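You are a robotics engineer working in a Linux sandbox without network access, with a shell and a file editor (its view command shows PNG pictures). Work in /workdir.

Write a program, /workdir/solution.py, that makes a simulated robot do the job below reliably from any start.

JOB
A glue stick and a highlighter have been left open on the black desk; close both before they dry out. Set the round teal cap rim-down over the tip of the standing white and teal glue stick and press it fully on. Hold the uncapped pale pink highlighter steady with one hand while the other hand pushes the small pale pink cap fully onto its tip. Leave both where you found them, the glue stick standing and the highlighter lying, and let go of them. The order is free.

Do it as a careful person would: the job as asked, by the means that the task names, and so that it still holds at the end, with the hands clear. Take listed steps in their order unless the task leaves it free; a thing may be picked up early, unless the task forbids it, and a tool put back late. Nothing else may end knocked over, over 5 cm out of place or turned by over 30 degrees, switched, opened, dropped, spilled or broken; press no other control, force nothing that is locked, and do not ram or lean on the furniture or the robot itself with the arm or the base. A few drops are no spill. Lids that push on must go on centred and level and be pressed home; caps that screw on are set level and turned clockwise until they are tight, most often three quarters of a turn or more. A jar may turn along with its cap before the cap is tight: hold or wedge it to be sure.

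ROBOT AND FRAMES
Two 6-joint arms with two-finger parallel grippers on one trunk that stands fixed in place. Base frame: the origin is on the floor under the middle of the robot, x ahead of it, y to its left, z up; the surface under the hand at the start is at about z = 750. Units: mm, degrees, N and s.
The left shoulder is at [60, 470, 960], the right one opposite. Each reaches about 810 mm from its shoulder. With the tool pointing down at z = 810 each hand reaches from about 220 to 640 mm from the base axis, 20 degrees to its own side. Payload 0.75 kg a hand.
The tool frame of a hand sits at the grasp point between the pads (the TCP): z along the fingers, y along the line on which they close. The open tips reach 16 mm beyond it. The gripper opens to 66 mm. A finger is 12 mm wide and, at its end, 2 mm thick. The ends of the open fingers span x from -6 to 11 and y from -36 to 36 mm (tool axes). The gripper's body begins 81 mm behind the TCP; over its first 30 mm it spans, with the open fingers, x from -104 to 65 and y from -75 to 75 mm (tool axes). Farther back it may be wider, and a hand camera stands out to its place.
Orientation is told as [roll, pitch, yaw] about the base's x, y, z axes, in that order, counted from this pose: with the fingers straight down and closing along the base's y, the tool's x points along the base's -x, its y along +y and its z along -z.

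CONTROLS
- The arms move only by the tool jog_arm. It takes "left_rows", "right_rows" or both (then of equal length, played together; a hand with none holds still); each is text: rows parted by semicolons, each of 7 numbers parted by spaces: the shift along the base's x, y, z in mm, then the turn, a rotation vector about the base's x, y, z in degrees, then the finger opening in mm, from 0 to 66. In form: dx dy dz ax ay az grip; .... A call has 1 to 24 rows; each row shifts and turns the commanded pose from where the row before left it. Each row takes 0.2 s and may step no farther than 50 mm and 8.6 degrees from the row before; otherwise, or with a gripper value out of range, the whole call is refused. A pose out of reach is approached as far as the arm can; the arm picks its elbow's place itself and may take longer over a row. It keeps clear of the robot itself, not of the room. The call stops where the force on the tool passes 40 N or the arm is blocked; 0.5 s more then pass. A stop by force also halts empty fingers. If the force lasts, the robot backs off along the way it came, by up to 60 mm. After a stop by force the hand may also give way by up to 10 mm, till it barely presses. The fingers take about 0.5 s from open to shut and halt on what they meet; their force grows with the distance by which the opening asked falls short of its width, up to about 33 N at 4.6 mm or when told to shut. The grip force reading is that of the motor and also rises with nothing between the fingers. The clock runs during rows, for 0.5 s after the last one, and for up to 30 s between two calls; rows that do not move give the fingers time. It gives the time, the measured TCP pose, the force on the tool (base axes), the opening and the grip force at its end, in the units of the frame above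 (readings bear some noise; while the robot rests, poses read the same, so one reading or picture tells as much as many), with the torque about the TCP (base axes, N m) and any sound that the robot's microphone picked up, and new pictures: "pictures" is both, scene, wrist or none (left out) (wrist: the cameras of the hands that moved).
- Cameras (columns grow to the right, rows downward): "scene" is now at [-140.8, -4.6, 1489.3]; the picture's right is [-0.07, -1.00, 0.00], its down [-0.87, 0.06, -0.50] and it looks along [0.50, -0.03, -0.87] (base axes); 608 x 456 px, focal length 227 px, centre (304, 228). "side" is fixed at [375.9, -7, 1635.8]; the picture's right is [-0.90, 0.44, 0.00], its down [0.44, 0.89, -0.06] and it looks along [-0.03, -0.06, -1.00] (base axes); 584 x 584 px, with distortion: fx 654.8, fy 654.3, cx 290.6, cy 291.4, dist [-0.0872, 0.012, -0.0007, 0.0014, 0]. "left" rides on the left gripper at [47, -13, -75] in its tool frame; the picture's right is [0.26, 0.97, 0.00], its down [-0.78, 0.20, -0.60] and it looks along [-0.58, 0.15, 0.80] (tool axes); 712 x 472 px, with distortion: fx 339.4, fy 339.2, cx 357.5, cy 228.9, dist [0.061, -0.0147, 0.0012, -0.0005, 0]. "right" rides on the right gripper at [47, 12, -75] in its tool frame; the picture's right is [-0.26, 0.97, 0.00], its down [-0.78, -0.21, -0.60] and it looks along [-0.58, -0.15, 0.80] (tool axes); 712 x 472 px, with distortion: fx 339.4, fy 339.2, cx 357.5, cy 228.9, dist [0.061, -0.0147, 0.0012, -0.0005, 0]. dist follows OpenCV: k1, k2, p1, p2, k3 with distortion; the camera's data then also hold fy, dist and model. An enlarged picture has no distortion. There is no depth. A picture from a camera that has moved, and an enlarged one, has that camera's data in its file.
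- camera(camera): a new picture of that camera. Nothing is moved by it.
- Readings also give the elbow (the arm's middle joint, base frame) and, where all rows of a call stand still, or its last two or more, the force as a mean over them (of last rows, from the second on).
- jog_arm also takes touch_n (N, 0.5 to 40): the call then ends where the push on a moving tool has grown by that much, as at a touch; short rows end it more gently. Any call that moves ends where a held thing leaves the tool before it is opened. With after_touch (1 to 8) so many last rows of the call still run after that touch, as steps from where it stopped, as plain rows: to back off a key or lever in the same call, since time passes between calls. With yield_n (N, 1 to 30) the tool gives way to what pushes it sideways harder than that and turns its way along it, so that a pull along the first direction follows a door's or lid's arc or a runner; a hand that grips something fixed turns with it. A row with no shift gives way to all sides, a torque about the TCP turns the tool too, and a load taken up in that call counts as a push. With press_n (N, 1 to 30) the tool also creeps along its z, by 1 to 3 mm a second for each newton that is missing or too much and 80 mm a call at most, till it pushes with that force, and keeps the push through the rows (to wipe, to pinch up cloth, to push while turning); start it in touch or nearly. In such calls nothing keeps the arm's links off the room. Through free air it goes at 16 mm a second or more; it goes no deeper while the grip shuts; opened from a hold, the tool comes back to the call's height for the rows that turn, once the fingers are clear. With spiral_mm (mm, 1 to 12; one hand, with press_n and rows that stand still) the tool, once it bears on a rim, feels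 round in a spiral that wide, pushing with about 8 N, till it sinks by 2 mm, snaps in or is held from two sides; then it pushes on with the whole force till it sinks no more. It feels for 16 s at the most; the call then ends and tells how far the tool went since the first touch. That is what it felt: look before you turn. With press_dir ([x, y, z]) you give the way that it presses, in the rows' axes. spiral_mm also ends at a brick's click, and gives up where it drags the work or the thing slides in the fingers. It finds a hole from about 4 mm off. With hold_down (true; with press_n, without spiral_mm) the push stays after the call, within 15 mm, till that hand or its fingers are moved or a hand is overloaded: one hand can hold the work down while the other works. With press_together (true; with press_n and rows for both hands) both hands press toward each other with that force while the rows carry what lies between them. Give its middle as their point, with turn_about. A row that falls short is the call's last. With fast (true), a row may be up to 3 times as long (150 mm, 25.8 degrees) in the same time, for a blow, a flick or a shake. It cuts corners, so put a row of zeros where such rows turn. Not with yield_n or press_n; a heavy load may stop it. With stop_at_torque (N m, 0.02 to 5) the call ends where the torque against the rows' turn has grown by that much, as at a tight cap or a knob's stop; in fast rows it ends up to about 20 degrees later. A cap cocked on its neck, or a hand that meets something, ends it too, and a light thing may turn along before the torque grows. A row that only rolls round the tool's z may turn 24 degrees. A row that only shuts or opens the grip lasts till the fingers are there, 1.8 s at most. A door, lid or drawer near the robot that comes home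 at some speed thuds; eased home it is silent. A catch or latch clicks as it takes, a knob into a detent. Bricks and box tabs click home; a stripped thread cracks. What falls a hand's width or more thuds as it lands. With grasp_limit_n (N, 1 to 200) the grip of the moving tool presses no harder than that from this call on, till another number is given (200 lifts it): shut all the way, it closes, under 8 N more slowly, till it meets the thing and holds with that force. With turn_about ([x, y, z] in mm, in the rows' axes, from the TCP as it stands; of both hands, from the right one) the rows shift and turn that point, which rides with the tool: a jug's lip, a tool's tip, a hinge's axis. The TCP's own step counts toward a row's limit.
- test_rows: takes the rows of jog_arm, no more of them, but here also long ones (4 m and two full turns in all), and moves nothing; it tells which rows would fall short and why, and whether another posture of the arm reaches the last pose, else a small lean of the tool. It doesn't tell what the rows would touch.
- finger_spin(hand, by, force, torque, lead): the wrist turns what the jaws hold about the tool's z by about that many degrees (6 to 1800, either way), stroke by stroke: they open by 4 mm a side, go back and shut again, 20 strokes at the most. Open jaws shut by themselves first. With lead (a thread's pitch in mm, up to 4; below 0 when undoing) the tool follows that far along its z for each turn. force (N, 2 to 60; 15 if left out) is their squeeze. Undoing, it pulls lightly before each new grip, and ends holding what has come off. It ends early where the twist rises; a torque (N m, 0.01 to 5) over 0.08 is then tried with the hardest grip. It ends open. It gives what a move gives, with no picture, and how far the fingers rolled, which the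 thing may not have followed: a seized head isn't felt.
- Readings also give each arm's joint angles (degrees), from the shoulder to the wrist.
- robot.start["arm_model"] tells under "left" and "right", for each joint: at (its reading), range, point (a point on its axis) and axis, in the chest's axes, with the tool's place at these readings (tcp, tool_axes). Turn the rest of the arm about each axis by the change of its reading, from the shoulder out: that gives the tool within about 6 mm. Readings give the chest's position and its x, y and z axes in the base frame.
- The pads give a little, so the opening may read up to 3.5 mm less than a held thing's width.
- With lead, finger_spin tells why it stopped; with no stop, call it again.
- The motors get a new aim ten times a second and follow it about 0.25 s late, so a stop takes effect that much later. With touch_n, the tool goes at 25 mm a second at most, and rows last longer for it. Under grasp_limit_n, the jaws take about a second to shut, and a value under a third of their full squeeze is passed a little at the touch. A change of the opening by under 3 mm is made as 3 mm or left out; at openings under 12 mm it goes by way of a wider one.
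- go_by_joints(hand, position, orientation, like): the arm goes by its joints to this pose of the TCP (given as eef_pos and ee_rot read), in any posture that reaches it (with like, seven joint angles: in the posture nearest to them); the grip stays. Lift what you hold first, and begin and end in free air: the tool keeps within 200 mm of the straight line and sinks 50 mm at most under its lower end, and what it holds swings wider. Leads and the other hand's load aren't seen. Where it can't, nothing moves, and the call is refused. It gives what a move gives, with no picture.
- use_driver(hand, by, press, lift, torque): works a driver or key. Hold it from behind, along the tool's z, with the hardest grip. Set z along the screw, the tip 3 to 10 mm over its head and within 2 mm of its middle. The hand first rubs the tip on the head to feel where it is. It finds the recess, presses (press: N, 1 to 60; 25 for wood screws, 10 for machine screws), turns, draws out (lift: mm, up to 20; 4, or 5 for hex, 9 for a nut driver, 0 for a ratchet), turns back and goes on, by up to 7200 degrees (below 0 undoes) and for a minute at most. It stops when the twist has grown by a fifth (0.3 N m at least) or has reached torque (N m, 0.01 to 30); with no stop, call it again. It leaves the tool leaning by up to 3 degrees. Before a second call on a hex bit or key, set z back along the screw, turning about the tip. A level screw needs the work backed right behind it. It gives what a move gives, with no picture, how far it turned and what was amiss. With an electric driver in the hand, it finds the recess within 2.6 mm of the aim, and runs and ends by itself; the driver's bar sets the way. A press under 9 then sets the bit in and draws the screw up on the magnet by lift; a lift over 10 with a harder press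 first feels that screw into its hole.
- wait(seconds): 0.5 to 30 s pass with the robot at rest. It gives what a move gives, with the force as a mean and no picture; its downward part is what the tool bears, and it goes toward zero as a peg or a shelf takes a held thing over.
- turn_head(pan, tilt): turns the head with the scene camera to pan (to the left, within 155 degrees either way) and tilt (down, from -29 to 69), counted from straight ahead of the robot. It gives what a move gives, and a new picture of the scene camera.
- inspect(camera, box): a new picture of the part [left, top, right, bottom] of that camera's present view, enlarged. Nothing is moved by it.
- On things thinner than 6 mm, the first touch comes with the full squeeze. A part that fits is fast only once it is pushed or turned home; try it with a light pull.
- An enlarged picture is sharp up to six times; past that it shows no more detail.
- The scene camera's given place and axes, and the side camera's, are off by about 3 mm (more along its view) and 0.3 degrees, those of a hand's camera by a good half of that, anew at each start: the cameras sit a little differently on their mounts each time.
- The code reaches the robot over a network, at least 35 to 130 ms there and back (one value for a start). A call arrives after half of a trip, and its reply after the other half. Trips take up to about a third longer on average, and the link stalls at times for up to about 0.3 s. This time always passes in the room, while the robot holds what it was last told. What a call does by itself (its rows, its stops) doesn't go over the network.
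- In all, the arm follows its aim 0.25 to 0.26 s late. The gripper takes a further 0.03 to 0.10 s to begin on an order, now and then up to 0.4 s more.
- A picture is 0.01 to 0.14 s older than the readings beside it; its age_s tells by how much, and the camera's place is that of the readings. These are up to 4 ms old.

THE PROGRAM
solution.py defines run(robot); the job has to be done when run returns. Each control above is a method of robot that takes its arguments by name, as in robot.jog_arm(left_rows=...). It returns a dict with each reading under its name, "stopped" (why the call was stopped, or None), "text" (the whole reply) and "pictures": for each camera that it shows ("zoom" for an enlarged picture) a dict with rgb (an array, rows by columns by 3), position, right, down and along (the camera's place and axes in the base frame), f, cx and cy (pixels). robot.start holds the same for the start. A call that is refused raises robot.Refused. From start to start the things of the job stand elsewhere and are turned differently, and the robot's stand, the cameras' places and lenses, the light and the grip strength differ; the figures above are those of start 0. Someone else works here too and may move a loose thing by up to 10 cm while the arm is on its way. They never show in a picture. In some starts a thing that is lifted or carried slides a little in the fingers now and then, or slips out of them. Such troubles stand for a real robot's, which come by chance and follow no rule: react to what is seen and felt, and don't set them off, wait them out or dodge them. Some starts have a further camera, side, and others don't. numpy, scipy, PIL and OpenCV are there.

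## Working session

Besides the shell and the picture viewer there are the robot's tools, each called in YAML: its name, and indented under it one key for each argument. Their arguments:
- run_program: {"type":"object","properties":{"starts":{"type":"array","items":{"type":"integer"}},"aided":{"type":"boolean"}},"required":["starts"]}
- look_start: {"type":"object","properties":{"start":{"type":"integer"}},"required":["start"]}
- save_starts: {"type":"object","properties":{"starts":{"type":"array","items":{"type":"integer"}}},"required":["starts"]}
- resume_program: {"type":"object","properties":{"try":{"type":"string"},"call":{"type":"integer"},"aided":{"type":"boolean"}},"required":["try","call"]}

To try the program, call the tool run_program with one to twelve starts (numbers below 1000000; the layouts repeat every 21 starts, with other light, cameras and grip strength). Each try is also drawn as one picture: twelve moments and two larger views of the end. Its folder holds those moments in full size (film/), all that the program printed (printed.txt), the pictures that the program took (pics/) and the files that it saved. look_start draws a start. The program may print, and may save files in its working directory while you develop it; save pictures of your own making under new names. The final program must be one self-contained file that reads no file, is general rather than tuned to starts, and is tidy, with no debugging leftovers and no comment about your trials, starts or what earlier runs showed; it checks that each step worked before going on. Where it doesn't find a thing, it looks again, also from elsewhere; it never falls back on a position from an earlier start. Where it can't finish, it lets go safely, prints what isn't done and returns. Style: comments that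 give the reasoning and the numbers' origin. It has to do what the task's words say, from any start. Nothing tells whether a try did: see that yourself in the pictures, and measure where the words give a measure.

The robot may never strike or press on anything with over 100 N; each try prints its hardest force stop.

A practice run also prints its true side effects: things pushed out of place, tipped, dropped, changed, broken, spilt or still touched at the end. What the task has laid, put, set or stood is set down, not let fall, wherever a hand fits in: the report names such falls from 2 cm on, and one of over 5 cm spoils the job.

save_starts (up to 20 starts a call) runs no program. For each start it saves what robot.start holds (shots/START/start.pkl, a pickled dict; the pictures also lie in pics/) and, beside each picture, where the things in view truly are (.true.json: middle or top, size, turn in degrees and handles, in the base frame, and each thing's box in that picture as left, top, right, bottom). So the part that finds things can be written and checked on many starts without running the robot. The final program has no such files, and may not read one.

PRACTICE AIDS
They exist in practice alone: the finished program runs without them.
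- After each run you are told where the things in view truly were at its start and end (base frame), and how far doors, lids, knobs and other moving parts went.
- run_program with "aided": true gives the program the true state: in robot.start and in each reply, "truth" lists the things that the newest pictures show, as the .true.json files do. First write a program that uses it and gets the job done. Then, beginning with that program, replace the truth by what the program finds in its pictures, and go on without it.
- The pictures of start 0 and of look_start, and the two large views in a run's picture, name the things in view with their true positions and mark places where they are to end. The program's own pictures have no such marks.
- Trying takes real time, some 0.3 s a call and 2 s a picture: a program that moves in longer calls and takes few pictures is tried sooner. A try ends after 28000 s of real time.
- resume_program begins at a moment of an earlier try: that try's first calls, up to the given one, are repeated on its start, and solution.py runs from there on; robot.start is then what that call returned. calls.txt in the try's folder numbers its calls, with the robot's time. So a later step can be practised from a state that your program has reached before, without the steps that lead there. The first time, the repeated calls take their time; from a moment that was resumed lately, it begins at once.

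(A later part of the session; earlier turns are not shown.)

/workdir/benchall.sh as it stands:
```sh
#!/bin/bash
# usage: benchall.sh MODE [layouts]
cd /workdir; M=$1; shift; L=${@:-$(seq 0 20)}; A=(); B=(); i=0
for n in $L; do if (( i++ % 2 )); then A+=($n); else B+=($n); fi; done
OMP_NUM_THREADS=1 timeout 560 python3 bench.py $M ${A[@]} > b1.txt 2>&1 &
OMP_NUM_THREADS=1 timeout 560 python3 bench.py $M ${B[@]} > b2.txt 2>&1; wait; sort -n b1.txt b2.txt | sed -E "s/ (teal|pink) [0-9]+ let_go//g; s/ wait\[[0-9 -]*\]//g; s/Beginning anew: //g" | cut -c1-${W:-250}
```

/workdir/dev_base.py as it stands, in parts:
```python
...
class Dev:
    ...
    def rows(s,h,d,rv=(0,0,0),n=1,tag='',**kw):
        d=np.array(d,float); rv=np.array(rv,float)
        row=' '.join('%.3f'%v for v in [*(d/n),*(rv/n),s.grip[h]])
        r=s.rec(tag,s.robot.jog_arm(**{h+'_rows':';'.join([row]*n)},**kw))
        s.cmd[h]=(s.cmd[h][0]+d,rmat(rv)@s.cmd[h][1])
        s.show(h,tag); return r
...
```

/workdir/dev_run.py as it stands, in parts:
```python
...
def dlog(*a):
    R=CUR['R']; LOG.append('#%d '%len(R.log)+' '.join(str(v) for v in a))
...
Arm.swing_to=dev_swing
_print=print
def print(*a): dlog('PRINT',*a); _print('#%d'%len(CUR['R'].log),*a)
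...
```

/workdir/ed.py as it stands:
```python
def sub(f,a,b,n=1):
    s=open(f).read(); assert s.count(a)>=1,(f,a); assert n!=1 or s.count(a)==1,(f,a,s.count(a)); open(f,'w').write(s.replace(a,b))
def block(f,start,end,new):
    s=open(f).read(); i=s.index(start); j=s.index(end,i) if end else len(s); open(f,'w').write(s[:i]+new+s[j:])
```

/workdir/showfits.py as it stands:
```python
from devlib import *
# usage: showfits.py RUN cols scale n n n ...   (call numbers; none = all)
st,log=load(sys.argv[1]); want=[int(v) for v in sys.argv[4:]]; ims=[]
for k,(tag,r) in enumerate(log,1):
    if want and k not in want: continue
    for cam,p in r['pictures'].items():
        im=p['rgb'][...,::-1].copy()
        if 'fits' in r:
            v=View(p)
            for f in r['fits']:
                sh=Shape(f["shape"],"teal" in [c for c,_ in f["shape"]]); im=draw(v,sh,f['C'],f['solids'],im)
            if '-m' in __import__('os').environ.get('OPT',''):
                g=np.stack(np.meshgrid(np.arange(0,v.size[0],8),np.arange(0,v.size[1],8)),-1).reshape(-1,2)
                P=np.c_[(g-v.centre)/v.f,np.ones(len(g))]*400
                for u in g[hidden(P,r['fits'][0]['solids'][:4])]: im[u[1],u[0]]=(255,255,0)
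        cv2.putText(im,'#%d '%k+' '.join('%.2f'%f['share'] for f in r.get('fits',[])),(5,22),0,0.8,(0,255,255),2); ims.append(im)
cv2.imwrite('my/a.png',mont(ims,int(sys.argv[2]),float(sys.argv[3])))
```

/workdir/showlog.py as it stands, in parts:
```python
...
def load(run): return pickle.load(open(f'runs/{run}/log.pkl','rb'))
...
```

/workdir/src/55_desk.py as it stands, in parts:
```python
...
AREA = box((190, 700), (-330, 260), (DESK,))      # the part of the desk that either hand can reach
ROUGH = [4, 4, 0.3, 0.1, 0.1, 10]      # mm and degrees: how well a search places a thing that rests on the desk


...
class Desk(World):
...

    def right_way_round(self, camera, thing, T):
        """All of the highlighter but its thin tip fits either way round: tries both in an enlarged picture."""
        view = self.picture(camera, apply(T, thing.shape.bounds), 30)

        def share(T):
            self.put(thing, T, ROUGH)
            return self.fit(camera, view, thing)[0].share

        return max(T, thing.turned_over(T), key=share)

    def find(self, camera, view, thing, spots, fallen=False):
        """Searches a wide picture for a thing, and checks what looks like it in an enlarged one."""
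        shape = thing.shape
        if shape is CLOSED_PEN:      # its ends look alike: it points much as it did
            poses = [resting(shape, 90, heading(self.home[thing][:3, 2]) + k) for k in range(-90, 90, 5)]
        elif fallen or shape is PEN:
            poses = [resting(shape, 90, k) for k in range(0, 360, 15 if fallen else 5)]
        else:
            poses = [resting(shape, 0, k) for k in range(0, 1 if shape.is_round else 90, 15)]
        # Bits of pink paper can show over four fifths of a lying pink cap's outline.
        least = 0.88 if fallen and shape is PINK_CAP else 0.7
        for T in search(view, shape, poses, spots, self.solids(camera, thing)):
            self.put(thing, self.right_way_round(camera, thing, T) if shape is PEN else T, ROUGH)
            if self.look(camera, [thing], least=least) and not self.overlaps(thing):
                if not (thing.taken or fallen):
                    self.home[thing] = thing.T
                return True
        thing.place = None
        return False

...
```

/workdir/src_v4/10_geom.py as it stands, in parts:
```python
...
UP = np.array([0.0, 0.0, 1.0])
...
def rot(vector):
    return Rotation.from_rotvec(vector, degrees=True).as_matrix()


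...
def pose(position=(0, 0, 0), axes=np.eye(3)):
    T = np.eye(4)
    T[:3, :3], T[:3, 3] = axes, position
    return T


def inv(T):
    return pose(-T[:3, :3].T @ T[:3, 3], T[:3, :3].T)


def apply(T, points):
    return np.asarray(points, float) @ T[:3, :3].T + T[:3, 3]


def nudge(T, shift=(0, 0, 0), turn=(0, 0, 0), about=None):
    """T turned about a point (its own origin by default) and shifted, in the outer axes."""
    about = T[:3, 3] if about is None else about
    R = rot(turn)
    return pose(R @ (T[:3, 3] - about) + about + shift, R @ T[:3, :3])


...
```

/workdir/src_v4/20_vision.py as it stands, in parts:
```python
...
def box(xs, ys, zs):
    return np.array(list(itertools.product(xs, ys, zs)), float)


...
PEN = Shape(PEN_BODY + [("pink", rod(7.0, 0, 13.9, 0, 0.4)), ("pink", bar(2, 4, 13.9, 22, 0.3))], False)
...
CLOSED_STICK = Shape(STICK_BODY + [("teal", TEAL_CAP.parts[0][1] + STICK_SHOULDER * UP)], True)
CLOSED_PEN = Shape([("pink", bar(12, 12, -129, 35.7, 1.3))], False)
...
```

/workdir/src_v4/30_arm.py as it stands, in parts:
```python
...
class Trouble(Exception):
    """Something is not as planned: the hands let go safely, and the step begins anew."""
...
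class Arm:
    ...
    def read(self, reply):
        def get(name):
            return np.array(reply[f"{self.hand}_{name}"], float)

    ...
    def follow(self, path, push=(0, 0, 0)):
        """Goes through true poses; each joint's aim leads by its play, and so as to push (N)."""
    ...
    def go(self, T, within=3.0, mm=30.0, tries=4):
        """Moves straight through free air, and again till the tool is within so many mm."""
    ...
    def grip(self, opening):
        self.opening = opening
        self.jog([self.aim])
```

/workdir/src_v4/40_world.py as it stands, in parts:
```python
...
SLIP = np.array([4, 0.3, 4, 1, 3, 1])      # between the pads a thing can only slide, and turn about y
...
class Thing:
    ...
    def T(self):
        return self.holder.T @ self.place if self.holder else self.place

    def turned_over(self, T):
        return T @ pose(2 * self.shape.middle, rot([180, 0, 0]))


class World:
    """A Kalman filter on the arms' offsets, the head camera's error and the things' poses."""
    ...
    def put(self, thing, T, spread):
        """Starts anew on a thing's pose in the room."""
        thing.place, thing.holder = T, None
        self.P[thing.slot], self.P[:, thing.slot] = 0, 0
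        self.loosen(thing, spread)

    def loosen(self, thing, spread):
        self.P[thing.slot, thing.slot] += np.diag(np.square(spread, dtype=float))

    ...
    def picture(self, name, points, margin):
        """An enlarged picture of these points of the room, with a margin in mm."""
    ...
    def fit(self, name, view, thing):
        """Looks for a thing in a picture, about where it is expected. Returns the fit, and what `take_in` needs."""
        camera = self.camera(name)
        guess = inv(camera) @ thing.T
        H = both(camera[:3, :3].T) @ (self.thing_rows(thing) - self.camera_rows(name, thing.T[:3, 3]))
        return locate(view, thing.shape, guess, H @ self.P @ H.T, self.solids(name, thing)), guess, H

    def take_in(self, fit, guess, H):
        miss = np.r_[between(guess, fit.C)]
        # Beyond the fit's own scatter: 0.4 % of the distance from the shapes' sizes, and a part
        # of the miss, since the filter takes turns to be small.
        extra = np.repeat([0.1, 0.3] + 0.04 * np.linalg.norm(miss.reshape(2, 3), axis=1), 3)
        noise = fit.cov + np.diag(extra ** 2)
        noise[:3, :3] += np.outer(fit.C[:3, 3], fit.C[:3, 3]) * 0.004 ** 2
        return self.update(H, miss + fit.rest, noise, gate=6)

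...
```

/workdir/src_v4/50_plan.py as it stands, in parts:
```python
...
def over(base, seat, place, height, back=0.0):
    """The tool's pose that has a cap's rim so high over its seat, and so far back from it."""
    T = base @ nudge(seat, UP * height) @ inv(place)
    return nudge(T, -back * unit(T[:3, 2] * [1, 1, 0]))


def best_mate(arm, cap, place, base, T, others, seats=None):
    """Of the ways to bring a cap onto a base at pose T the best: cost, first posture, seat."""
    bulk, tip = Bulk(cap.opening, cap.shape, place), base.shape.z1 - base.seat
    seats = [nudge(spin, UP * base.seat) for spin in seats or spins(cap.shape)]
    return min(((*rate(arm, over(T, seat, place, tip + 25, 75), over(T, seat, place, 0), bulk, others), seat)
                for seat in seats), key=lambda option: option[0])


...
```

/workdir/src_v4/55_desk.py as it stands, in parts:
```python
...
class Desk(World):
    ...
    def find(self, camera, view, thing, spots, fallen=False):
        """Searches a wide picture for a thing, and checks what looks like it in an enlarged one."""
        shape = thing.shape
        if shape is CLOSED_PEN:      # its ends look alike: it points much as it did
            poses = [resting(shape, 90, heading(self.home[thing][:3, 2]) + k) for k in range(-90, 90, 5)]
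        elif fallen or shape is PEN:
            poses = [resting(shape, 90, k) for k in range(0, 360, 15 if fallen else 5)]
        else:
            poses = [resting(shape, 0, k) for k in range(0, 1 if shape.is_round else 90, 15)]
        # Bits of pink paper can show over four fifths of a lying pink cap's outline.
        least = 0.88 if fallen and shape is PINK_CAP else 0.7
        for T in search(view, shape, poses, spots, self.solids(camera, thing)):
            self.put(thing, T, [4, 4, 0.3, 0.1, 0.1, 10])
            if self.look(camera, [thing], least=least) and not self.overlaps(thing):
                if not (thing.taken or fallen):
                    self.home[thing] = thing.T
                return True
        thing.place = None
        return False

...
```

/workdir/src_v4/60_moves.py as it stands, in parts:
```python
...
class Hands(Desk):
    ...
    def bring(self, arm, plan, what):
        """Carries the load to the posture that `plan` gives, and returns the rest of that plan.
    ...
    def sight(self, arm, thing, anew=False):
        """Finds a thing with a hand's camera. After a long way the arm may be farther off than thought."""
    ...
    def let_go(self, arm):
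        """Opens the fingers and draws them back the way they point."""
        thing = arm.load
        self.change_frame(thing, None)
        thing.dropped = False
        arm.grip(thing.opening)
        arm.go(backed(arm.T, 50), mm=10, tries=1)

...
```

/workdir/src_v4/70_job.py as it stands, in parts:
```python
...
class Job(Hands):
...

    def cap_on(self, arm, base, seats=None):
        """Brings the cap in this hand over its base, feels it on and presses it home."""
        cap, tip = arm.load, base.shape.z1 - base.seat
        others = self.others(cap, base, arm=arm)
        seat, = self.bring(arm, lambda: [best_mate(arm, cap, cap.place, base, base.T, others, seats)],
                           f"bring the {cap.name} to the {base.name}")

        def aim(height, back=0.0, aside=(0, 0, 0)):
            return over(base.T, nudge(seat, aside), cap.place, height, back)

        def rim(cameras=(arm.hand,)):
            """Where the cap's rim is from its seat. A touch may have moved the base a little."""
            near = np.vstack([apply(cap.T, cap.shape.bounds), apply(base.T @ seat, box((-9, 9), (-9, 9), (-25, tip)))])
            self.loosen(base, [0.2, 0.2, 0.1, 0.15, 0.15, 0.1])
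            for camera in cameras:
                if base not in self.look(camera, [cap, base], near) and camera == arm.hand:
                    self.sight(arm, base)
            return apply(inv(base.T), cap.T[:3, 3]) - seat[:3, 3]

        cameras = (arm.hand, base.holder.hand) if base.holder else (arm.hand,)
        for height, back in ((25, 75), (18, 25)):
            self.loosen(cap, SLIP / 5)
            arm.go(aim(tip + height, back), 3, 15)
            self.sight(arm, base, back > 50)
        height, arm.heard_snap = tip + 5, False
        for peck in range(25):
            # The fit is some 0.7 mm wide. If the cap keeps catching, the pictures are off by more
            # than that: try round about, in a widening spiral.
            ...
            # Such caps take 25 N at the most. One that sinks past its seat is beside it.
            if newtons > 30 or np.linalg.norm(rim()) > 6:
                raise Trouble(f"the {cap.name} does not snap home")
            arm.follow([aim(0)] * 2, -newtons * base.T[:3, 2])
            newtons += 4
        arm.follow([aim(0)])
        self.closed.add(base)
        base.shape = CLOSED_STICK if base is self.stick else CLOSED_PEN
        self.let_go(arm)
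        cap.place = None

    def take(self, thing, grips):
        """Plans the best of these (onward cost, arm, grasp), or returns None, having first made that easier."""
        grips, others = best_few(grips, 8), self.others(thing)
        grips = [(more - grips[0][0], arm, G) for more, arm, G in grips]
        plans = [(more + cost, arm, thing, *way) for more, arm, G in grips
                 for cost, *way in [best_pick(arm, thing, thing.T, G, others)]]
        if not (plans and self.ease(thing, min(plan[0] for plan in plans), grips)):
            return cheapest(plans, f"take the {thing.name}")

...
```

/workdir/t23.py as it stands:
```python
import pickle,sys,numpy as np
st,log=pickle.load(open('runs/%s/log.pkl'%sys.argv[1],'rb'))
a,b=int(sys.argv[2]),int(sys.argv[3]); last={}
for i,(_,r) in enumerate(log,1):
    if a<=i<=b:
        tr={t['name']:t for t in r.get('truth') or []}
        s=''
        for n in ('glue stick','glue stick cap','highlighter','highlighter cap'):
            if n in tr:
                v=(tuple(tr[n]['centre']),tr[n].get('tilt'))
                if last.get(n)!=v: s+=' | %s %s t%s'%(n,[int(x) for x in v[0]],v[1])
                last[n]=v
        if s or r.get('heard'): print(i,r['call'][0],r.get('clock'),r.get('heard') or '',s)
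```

View /workdir/runs/028_start31/film.png

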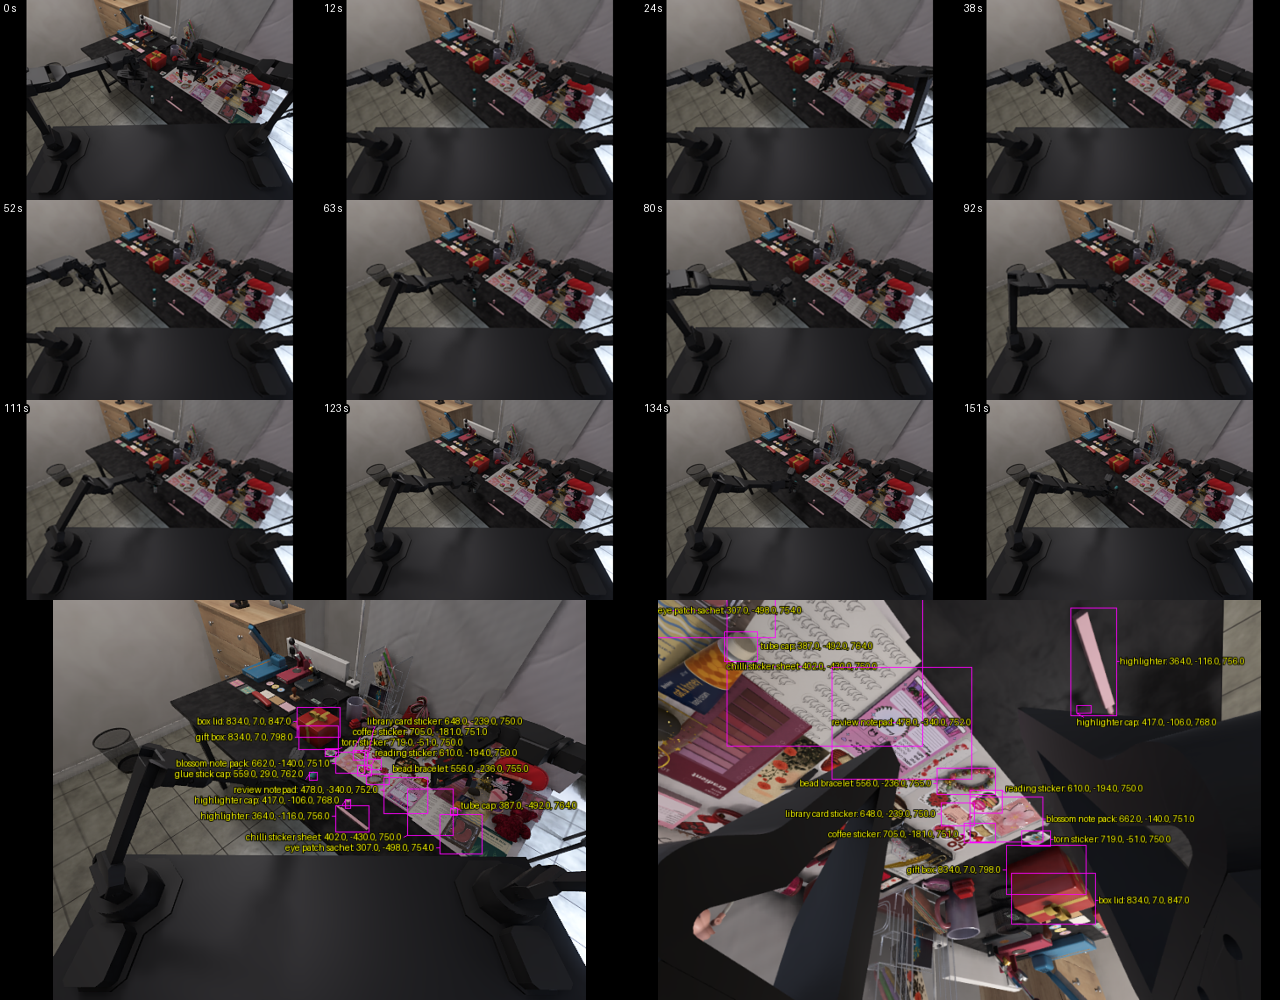

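```bash
cd /workdir && cat t29.py; cat > t38.py <<'EOF'
import re,sys,glob,pickle,numpy as np
def nums(s): return np.array([float(v) for v in re.findall(r'-?\d+\.?\d*',s)])
for d in sorted(sum([glob.glob('runs/%s*'%a) for a in sys.argv[1:]],[])):
    L=open(d+'/dev.txt').read().split('\n'); on=None; grip={}
    for l in L:
        if ' grip 0 ' in l: grip[l.split()[1]]=l.split()[-1]
        if '> cap_on' in l: on=l.split('cap_on')[1]; rows=[]; snap=''
        if not on: continue
        if 'snap' in l and '!!' in l: rows.append('SNAP')
        if 'push [' in l: rows.append('%d:F%d z%.1f'%(-nums(l.split('push')[1])[2],nums(l.split(' F ')[1])[2],nums(l.split('rim')[1])[2]))
        if ' n10' in l and 'n100' not in l and rows: rows.append('slid')
        if '> let_go' in l or 'PRINT' in l:
            print(d[5:],on[:11],'grip',grip.get(on.split()[0][0]),' '.join(rows),'TROUBLE'*('PRINT' in l)); on=None
EOF
python3 t38.py 021 022 023 025 027 028; python3 t23.py 028_start31 99 122 | cut -c1-200
```

```text
import re,glob,sys,numpy as np
for d in sorted(sum([glob.glob('runs/%s*'%a) for a in sys.argv[1:]],[])):
    L=open(d+'/dev.txt').read().split('\n'); out=[]; on=False
    for i,l in enumerate(L):
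        if '> cap_on' in l: on=True; seq=''; press=[]; name=l.split()[-1]; started=False
        if not on: continue
        if 'RIM' in l: started=True
        m=re.match(r'#\d+\s+([lr]) (glue stick|highlighter|teal cap|pink cap)\s+(ok|NO) ([\d.]+)',l)
        if m and m.group(3)=='NO' and started: seq+=m.group(1)+m.group(2)[0]+' '
        if 'push' in l:
            r=[x for x in L[i:i+8] if 'RIM' in x]
            if r: v=np.array(re.search(r'RIM \[(.*?)\]',r[0]).group(1).split(),float); press.append('%.1f/%.1f'%(np.linalg.norm(v[:2]),v[2]))
        if '> let_go' in l or 'PRINT' in l: on=False; print(d[5:],name[:5],'press',' '.join(press),'| NO:',seq[:90])
021_start3  right glue grip 32.1 5:F12 z1.7 SNAP 9:F21 z1.3 slid 
021_start3  left highl grip 32.4 5:F13 z-0.5 SNAP 9:F16 z0.4 
021_start5  left glue  grip 28.7 5:F13 z1.0 9:F16 z0.2 SNAP 13:F21 z-4.3 
021_start5  left highl grip 28.7 SNAP 5:F15 z-2.4 slid 
021_start6  left glue  grip 25.1 5:F10 z1.5 9:F16 z1.8 SNAP 13:F21 z1.0 
021_start6  left highl grip 24.9 5:F13 z-0.9 slid SNAP 9:F21 z0.2 slid 
021_start7  left glue  grip 33.6 5:F9 z1.2 9:F14 z1.3 SNAP 13:F20 z1.4 
021_start8  left glue  grip 29.4 5:F12 z1.5 SNAP 9:F17 z1.3 
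021_start9  left glue  grip 32.9 5:F13 z1.8 9:F17 z2.4 SNAP 13:F22 z1.2 
022_start10  left glue  grip 22.3 5:F13 z2.1 SNAP 9:F18 z0.9 
022_start10  left highl grip 23.0 5:F13 z0.2 SNAP 9:F17 z-0.2 
022_start7  left glue  grip 33.1 5:F18 z0.8 SNAP 9:F16 z0.1 
022_start8  left glue  grip 29.3 5:F12 z2.1 SNAP 9:F16 z1.0 
022_start8  left highl grip 29.5  TROUBLE
022_start8  left highl grip 28.7 SNAP 5:F8 z-1.5 slid 
022_start9  left glue  grip 32.8 5:F15 z1.9 9:F18 z1.0 SNAP 13:F22 z-1.9 
022_start9  left highl grip 33.4 5:F11 z0.9 SNAP 9:F19 z0.6 
023_start11  left glue  grip 32.1 5:F11 z1.9 9:F15 z1.9 SNAP 13:F19 z0.4 
023_start11  left highl grip 32.3 SNAP 5:F9 z-2.6 
023_start12  left glue  grip 32.7 5:F13 z0.6 SNAP 9:F17 z-0.1 
023_start12  left highl grip 32.8 SNAP 5:F11 z-1.9 
023_start13  left glue  grip 32.7 5:F11 z1.8 SNAP 9:F16 z1.0 
023_start13  left highl grip 32.7 SNAP 5:F11 z-0.9 
023_start14  left glue  grip 32.8 SNAP 5:F11 z-1.4 
023_start14  left highl grip 32.4 5:F4 z-1.8 9:F10 z-0.1 SNAP 13:F14 z-0.7 
023_start15  right glue grip 33.1 5:F12 z2.0 9:F14 z1.8 SNAP 13:F19 z0.8 
023_start15  left highl grip 33.2 SNAP 5:F9 z-2.3 slid 
023_start7  left glue  grip 32.9 5:F11 z1.5 9:F17 z1.3 SNAP 13:F24 z0.5 
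023_start7  left highl grip 33.4 SNAP 5:F18 z-0.4 slid 
025_start16  left glue  grip 32.2 5:F14 z0.5 9:F16 z0.5 SNAP 13:F18 z-0.0 
025_start16  left highl grip 33.2 SNAP 5:F15 z-2.4 
025_start17  left glue  grip 25.0 5:F10 z0.6 9:F16 z1.1 SNAP 13:F24 z0.3 
025_start17  left highl grip 24.6 SNAP 5:F12 z-2.2 
025_start18  left glue  grip 33.0 5:F15 z1.8 SNAP 9:F13 z0.3 
025_start18  left highl grip 33.5 SNAP 5:F16 z-0.1 
025_start19  right glue grip 24.2  TROUBLE
025_start19  left glue  grip 23.8 5:F2 z2.7 9:F15 z1.6 SNAP 13:F19 z0.7 
025_start19  left highl grip 24.5 SNAP 5:F15 z0.4 
025_start20  right glue grip 32.7 5:F12 z0.5 SNAP 9:F16 z-0.2 
025_start20  left highl grip 32.7 SNAP 5:F14 z-0.5 
025_start21  left glue  grip 33.4 5:F11 z0.9 9:F16 z0.9 SNAP 13:F20 z-0.0 
025_start21  left highl grip 33.1 SNAP 5:F12 z-0.5 
025_start22  left glue  grip 23.3 5:F13 z1.3 SNAP 9:F15 z0.0 
025_start22  left highl grip 23.3  TROUBLE
025_start22  right high grip 23.0  TROUBLE
025_start22  right high grip 23.2  TROUBLE
025_start25  left glue  grip 32.4 5:F16 z2.5 SNAP 9:F17 z0.5 
025_start25  left highl grip 32.8 5:F12 z0.4 slid SNAP 9:F14 z0.3 
027_start21  left glue  grip 32.2 5:F9 z1.0 9:F16 z1.0 SNAP 13:F18 z0.1 
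027_start21  left highl grip 33.0 SNAP 5:F7 z-1.3 
027_start22  left glue  grip 22.7 5:F14 z0.9 SNAP 9:F17 z-0.3 
027_start22  left highl grip 22.7 5:F9 z0.1 SNAP 9:F19 z-1.1 
027_start23  right glue grip 32.7 5:F11 z0.5 SNAP 9:F15 z0.0 
027_start23  left highl grip 33.2 SNAP 5:F10 z0.5 
027_start24  right glue grip 33.5 SNAP 5:F17 z0.9 
027_start24  left highl grip 33.6 5:F12 z-0.0 SNAP 9:F19 z0.3 
027_start26  left glue  grip 32.7 5:F14 z-0.1 SNAP 9:F22 z-1.3 
027_start26  left highl grip 33.1 SNAP 5:F17 z0.3 
027_start27  left glue  grip 24.5 5:F13 z0.4 SNAP 9:F14 z-0.6 
027_start27  left highl grip 24.0 SNAP 5:F15 z-0.7 
028_start28  left glue  grip 32.6 5:F15 z1.1 SNAP 9:F16 z0.3 
028_start28  left highl grip 33.2 SNAP 5:F14 z-0.7 
028_start29  left glue  grip 33.0 5:F10 z0.9 SNAP 9:F15 z0.0 
028_start29  left highl grip 33.1 SNAP 5:F12 z-1.0 
028_start30  left glue  grip 33.5 5:F6 z0.3 9:F9 z0.3 13:F9 z-0.7 SNAP 17:F20 z0.2 
028_start30  left highl grip 32.7 SNAP 5:F9 z-0.4 
028_start31  left glue  grip 24.7 5:F11 z1.1 9:F16 z0.9 13:F20 z0.5 17:F23 z-0.7 21:F26 z-5.8 slid TROUBLE
99 jog_arm 93.9   | glue stick [393, 37, 791] t0 | glue stick cap [393, 37, 831] t0 | highlighter [364, -116, 756] t90 | highlighter cap [417, -106, 768] t0
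106 jog_arm 98.3   | glue stick cap [393, 37, 831] t1
107 inspect None   | glue stick [393, 37, 791] t1 | glue stick cap [392, 37, 830] t1
108 jog_arm 100.0   | glue stick [392, 38, 791] t1 | glue stick cap [391, 38, 830] t1
110 jog_arm 101.8   | glue stick [390, 39, 792] t3 | glue stick cap [389, 40, 830] t3
112 turn_head 103.6   | glue stick cap [388, 41, 830] t3
114 jog_arm 106.1   | glue stick [392, 38, 867] t3 | glue stick cap [391, 39, 905] t3
115 go_by_joints 107.5   | glue stick [524, 32, 838] t2 | glue stick cap [523, 33, 877] t2
116 inspect None   | glue stick [524, 31, 838] t2
121 jog_arm 111.2   | glue stick [531, 32, 792] t8 | glue stick cap [535, 30, 830] t8
```

```bash
cd /workdir && python3 - <<'EOF'
import pickle
st,log=pickle.load(open('runs/028_start31/log.pkl','rb'))
for i in (104,105,106,107,108):
    r=log[i-1][1]; print(i,r['call'][0],[k for k in r if k not in('pictures','truth','fits','call')]); print('   ',r['text'][:420].replace('\n',' | '))
EOF
tail -n +100 runs/028_start31/calls.txt | head -14 | cut -c1-200; python3 showfits.py 028_start31 3 0.6 101 105 107 109 111 120
```

```text
104 jog_arm ['stopped', 'text', 'clock', 'left_eef_pos', 'left_ee_rot', 'left_contact_force', 'left_ft_torque', 'left_finger_gap', 'left_gripper_force', 'left_joint angles', 'left_elbow', 'right_eef_pos', 'right_ee_rot', 'right_contact_force', 'right_ft_torque', 'right_finger_gap', 'right_gripper_force', 'right_joint angles', 'right_elbow', "left joints allow a turn about the tool's z of", 'chest position', 'chest axes', 'head pan, tilt']
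    clock: 96.9 | left_eef_pos: [394.4, 32.7, 842.3] | left_ee_rot: [-2.6, -27.8, -43.5] | left_contact_force: [7.8, -8.5, 16.7] | left_ft_torque: [0.12, 0.19, 0.07] | left_finger_gap: 23.9 | left_gripper_force: 24.6 | left_joint angles: [53.4, 31.4, 0.0, 92.1, -4.2, 28.8, 12.4] | left_elbow: [183.9, 303.9, 1184.9] | right_eef_pos: [304.9, -326.7, 1012.4] | right_ee_rot: [0.6, -10.9, 29.8] | right_contact_force: [0.8, 1.2, -0.7] | right_ft_torq
105 inspect ['stopped', 'text', '1.78 times; it has an f, cx and cy of its own']
    1.78 times; it has an f, cx and cy of its own
106 jog_arm ['stopped', 'text', 'clock', 'left_eef_pos', 'left_ee_rot', 'left_contact_force', 'left_ft_torque', 'left_finger_gap', 'left_gripper_force', 'left_joint angles', 'left_elbow', 'right_eef_pos', 'right_ee_rot', 'right_contact_force', 'right_ft_torque', 'right_finger_gap', 'right_gripper_force', 'right_joint angles', 'right_elbow', "left joints allow a turn about the tool's z of", 'chest position', 'chest axes', 'head pan, tilt']
    clock: 98.3 | left_eef_pos: [393.7, 33.1, 841.9] | left_ee_rot: [-2.6, -27.7, -43.3] | left_contact_force: [7.8, -11.2, 20.0] | left_ft_torque: [0.03, 0.05, 0.02] | left_finger_gap: 23.9 | left_gripper_force: 24.4 | left_joint angles: [53.4, 31.4, 0.0, 92.2, -4.4, 28.8, 12.8] | left_elbow: [183.9, 303.9, 1184.9] | right_eef_pos: [304.9, -326.7, 1012.4] | right_ee_rot: [0.6, -10.9, 29.8] | right_contact_force: [1.0, 0.4, 0.3] | right_ft_torq
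107 inspect ['stopped', 'text', '1.79 times; it has an f, cx and cy of its own']
    1.79 times; it has an f, cx and cy of its own
108 jog_arm ['stopped', 'text', 'clock', 'left_eef_pos', 'left_ee_rot', 'left_contact_force', 'left_ft_torque', 'left_finger_gap', 'left_gripper_force', 'left_joint angles', 'left_elbow', 'right_eef_pos', 'right_ee_rot', 'right_contact_force', 'right_ft_torque', 'right_finger_gap', 'right_gripper_force', 'right_joint angles', 'right_elbow', "left joints allow a turn about the tool's z of", 'chest position', 'chest axes', 'head pan, tilt']
    clock: 100.0 | left_eef_pos: [392.6, 34.3, 840.1] | left_ee_rot: [-2.8, -27.4, -43.0] | left_contact_force: [4.1, -5.3, 23.3] | left_ft_torque: [-0.19, -0.05, 0.03] | left_finger_gap: 23.9 | left_gripper_force: 24.5 | left_joint angles: [53.3, 31.5, 0.0, 92.5, -4.0, 28.7, 12.6] | left_elbow: [183.9, 303.9, 1184.9] | right_eef_pos: [304.9, -326.7, 1012.4] | right_ee_rot: [0.6, -10.9, 29.8] | right_contact_force: [2.3, 0.6, -0.9] | right_ft_t
100 94.0 s inspect
101 94.3 s inspect
102 95.5 s jog_arm
103 95.7 s inspect
104 96.9 s jog_arm
105 97.0 s inspect
106 98.3 s jog_arm
107 98.4 s inspect
108 100.0 s jog_arm
109 100.1 s inspect
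110 101.8 s jog_arm
111 101.8 s inspect
112 103.6 s turn_head
113 103.7 s inspect
```

View /workdir/my/a.png

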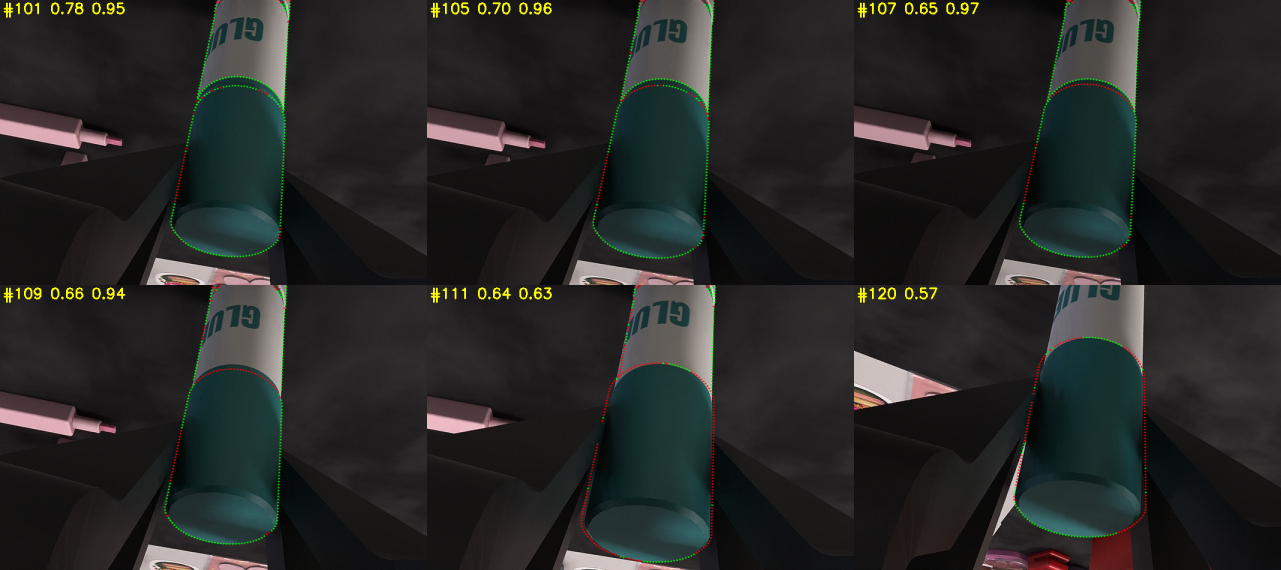

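```bash
cd /workdir && cat > src/65_mate.py <<'EOF'


# ---------------------------------------------------------------- putting a cap on

class Mating:
    """A hand that has a cap near its base. Heights are those of the cap's rim over its seat."""

    def __init__(self, world, arm, base, seat):
        self.world, self.arm, self.cap, self.base, self.seat = world, arm, arm.load, base, seat
        self.tip = base.shape.z1 - base.seat

    @property
    def rim(self):
        return apply(inv(self.base.T), self.cap.T[:3, 3]) - self.seat[:3, 3]

    def aim(self, height, back=0.0, aside=(0, 0, 0)):
        return over(self.base.T, nudge(self.seat, aside), self.cap.place, height, back)

    def look(self, *more_cameras):
        """Looks where the rim is from its seat. A touch may have moved the base a little."""
        cap, base = self.cap, self.base
        top = apply(base.T @ self.seat, box((-9, 9), (-9, 9), (-25, self.tip)))
        near = np.vstack([apply(cap.T, cap.shape.bounds), top])
        self.world.loosen(base, [0.2, 0.2, 0.1, 0.15, 0.15, 0.1])
        if base not in self.world.look(self.arm.hand, [cap, base], near):
            self.world.sight(self.arm, base)
        for camera in more_cameras:
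            self.world.look(camera, [cap, base], near)
        return self.rim

    def feel_on(self):
        """Lowers the cap in small steps to its seat. Where it catches, it is lifted and aimed anew."""
        arm, base = self.arm, self.base
        for height, back in ((25, 75), (18, 25)):      # from aside the cap does not yet hide the tip
            self.world.loosen(self.cap, SLIP / 5)
            arm.go(self.aim(self.tip + height, back), 3, 15)
            self.world.sight(arm, base, back > 50)
        height, arm.heard_snap = self.tip + 5, False
        for peck in range(25):
            # The fit is some 0.7 mm wide. If the cap keeps catching, the pictures are off by more
            # than that: try round about, in a widening spiral.
            aside = rot(UP * 137 * peck) @ [0.35 * np.sqrt(max(0, peck - 5)), 0, 0]
            for _ in range(4):
                arm.go(self.aim(height + 4, aside=aside), 0.7, 8, tries=2)
                at = self.look(*[base.holder.hand] if base.holder else [])
                if np.linalg.norm((at - aside)[:2]) < 1:
                    break
            sag, heights = arm.sag, [np.inf, np.inf, np.inf, at[2]]
            while heights[-1] > 3 and heights[-4] - heights[-1] > 2 and not arm.heard_snap:
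                arm.go(self.aim(max(heights[-1] - 4, 0), aside=aside), tries=1)
                heights.append(self.look()[2])
            height = heights[-1]
            if height <= 3 or arm.heard_snap:
                return True
            arm.sag = sag
            arm.follow([nudge(arm.T, 5 * base.T[:3, 2])])
        return False

    def is_fast(self):
        """A light pull (9 mm come to 5 N): a cap that is home takes its base along, or is held back by it."""
        arm, base, world = self.arm, self.base, self.world
        down, axis, height = arm.T, base.T[:3, 2], self.rim[2]
        arm.follow([nudge(down, 9 * axis)] * 2)
        view = world.picture(arm.hand, apply(base.T, base.shape.bounds), 15)
        rise = self.rim[2] - height
        stayed, came = (world.share_at(arm.hand, view, base, base.place @ pose(UP * mm)) for mm in (0, rise))
        arm.follow([down] * 2, -5 * axis)
        return rise < 4 or came > stayed

    def press_home(self):
        """Presses ever harder till the cap snaps or, since a snap may go unheard, till a pull shows it fast."""
        arm = self.arm
        for newtons in range(5, 30, 4):      # such caps take 25 N at the most
            if arm.heard_snap:
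                break
            arm.follow([self.aim(0)] * 2, -newtons * self.base.T[:3, 2])
            if arm.heard_snap:
                break
            sunk = self.look()[2] < -6      # then it is beside its seat, or slides in the fingers
            if (sunk or newtons > 10) and self.is_fast():
                break
            if sunk:
                return False
        else:
            return False
        arm.follow([arm.T])
        return True
EOF
python3 - <<'EOF'
from ed import *
f='src/70_job.py'
block(f,'    def cap_on(self, arm, base, seats=None):','    def take(self, thing, grips):','''    def cap_on(self, arm, base, seats=None):
        """Brings the cap in this hand over its base, feels it on and presses it home."""
        cap = arm.load
        others = self.others(cap, base, arm=arm)
        seat, = self.bring(arm, lambda: [best_mate(arm, cap, cap.place, base, base.T, others, seats)],
                           f"bring the {cap.name} to the {base.name}")
        mating = Mating(self, arm, base, seat)
        if not mating.feel_on():
            if cap.fallen:      # the likeliest reason: this is its closed end
                cap.place = cap.turned_over(cap.place)
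                cap.taken = *map(cap.turned_over, cap.taken[:2]), cap.taken[2]
            raise Trouble(f"the {cap.name} does not go onto the {base.name}")
        if not mating.press_home():
            raise Trouble(f"the {cap.name} does not snap home")
        self.closed.add(base)
        base.shape = CLOSED_STICK if base is self.stick else CLOSED_PEN
        self.let_go(arm)
        cap.place = None

''')
sub(f,'''                    self.let_go(arm)
        return False
''','''                    self.let_go(arm)
        return not any(arm.load for arm in self.arms.values())
''')
f='src/40_world.py'
sub(f,'''    def take_in(self, fit, guess, H):''','''    def share_at(self, name, view, thing, place):
        """How much of a thing's outline a picture shows about another place."""
        was, thing.place = thing.place, place
        share = self.fit(name, view, thing)[0].share
        thing.place = was
        return share

    def take_in(self, fit, guess, H):''')
f='src/55_desk.py'
block(f,'    def right_way_round','    def find(self','')
sub(f,'''            self.put(thing, self.right_way_round(camera, thing, T) if shape is PEN else T, ROUGH)
''','''            self.put(thing, T, [4, 4, 0.3, 0.1, 0.1, 10])
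            if shape is PEN:      # all of it but its thin tip fits either way round
                close = self.picture(camera, apply(T, shape.bounds), 30)
                thing.place = max(T, thing.turned_over(T), key=lambda T: self.share_at(camera, close, thing, T))
''')
sub(f,'''ROUGH = [4, 4, 0.3, 0.1, 0.1, 10]      # mm and degrees: how well a search places a thing that rests on the desk
''','')
EOF
grep -n "def picture" -A3 src/40_world.py
```

```text
140:    def picture(self, name, points, margin):
141-        """An enlarged picture of these points of the room, with a margin in mm."""
142-        lens = self.head_lens if name == "scene" else self.arms[name].lens
143-        size = np.array(lens["rgb"].shape[1::-1])
```

```bash
cd /workdir && python3 - <<'EOF'
from ed import *
f='src/65_mate.py'
block(f,'    def is_fast(self):',None,'''    def is_fast(self):
        """A light pull (9 mm come to some 5 N). If the cap is home, no gap opens: its base comes along."""
        arm, base, world = self.arm, self.base, self.world
        down, axis, height = arm.T, base.T[:3, 2], self.rim[2]
        arm.follow([nudge(down, 9 * axis)] * 2)
        view = world.picture(arm.hand, apply(base.T, base.shape.bounds), 15)
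        fit = max((world.fit_at(arm.hand, view, base, base.place @ pose(UP * mm)) for mm in (0, self.rim[2] - height)),
                  key=lambda fit: fit.share)
        gap = (inv(world.camera(arm.hand) @ fit.C @ self.seat) @ self.cap.T)[2, 3] - height
        arm.follow([down] * 2, -5 * axis)
        return gap < 4

    def press_home(self):
        """Presses ever harder till the cap snaps or, since a snap may go unheard, till a pull shows it fast."""
        arm, newtons = self.arm, 5
        while not arm.heard_snap:
            sunk = self.look()[2] < -6      # it is beside its seat, or slides in the fingers
            if (sunk or newtons > 15) and self.is_fast():
                break
            if sunk or newtons > 30:      # such caps take 25 N at the most
                return False
            arm.follow([self.aim(0)] * 2, -newtons * self.base.T[:3, 2])
            newtons += 4
        arm.follow([arm.T])
        return True
''')
f='src/40_world.py'
block(f,'    def share_at(','    def take_in(','''    def fit_at(self, name, view, thing, place):
        """The fit that comes of expecting a thing at another place."""
        was, thing.place = thing.place, place
        fit = self.fit(name, view, thing)[0]
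        thing.place = was
        return fit

''')
sub('src/55_desk.py','self.share_at(camera, close, thing, T))','self.fit_at(camera, close, thing, T).share)')
s=open('dev_run.py').read()
s=s.replace("_print=print","""_fit_at=World.fit_at
def dev_fit_at(W,name,view,thing,place):
    CUR['fit']=[]; fit=_fit_at(W,name,view,thing,place); guess,spread,so,_=CUR['fit'][0]
    CUR['R'].log[-1][1].setdefault('fits',[]).append(dict(thing=thing.name,cam=name,shape=thing.shape.parts,guess=guess,spread=spread,C=fit.C,share=fit.share,solids=so,cov=fit.cov,ok=None,held=None))
    cap=W.caps.get(thing); dlog('    AT',thing.name,'%.2f'%fit.share,(inv(guess)@fit.C)[:3,3],*(('gap %.1f enc %.1f'%tuple((inv(B)@cap.T)[2,3]-thing.seat for B in (W.camera(name)@fit.C,thing.T)),) if cap and cap.holder else ()))
    return fit
World.fit_at=dev_fit_at
_fast=Mating.is_fast
def dev_fast(m):
    h=m.rim[2]; v=_fast(m); dlog('PULL',m.base.name,'height %.1f'%h,'fast',v,'heard',m.arm.heard_snap); return v
Mating.is_fast=dev_fast
_print=print""")
open('dev_run.py','w').write(s)
EOF
cat > dev_deaf.py <<'EOF'


# ---- dev: pull after every press, and press once more after the snap
def dev_press(self):
    arm=self.arm
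    for newtons in range(5,30,4):
        self.look()
        if self.is_fast() and arm.heard_snap: break
        arm.follow([self.aim(0)]*2,-newtons*self.base.T[:3,2])
    arm.follow([arm.T]); return True
Mating.press_home=dev_press
EOF
./build.sh dev_run.py dev_deaf.py && ./benchall.sh - 0 6
```

```text
1643 solution.py
0  | l:teal@41 on[494 -74] e66 l:pink@41 r:high@98 on[435 -50] e79 | high 16 pick | top 195 10s 
6  | l:teal@25 on[324 -20] e91 r:pink@30 l:pink@25 r:high@98 on[470 55] e71 | glue 19 pick high 13 pick | top 259 35s 
```

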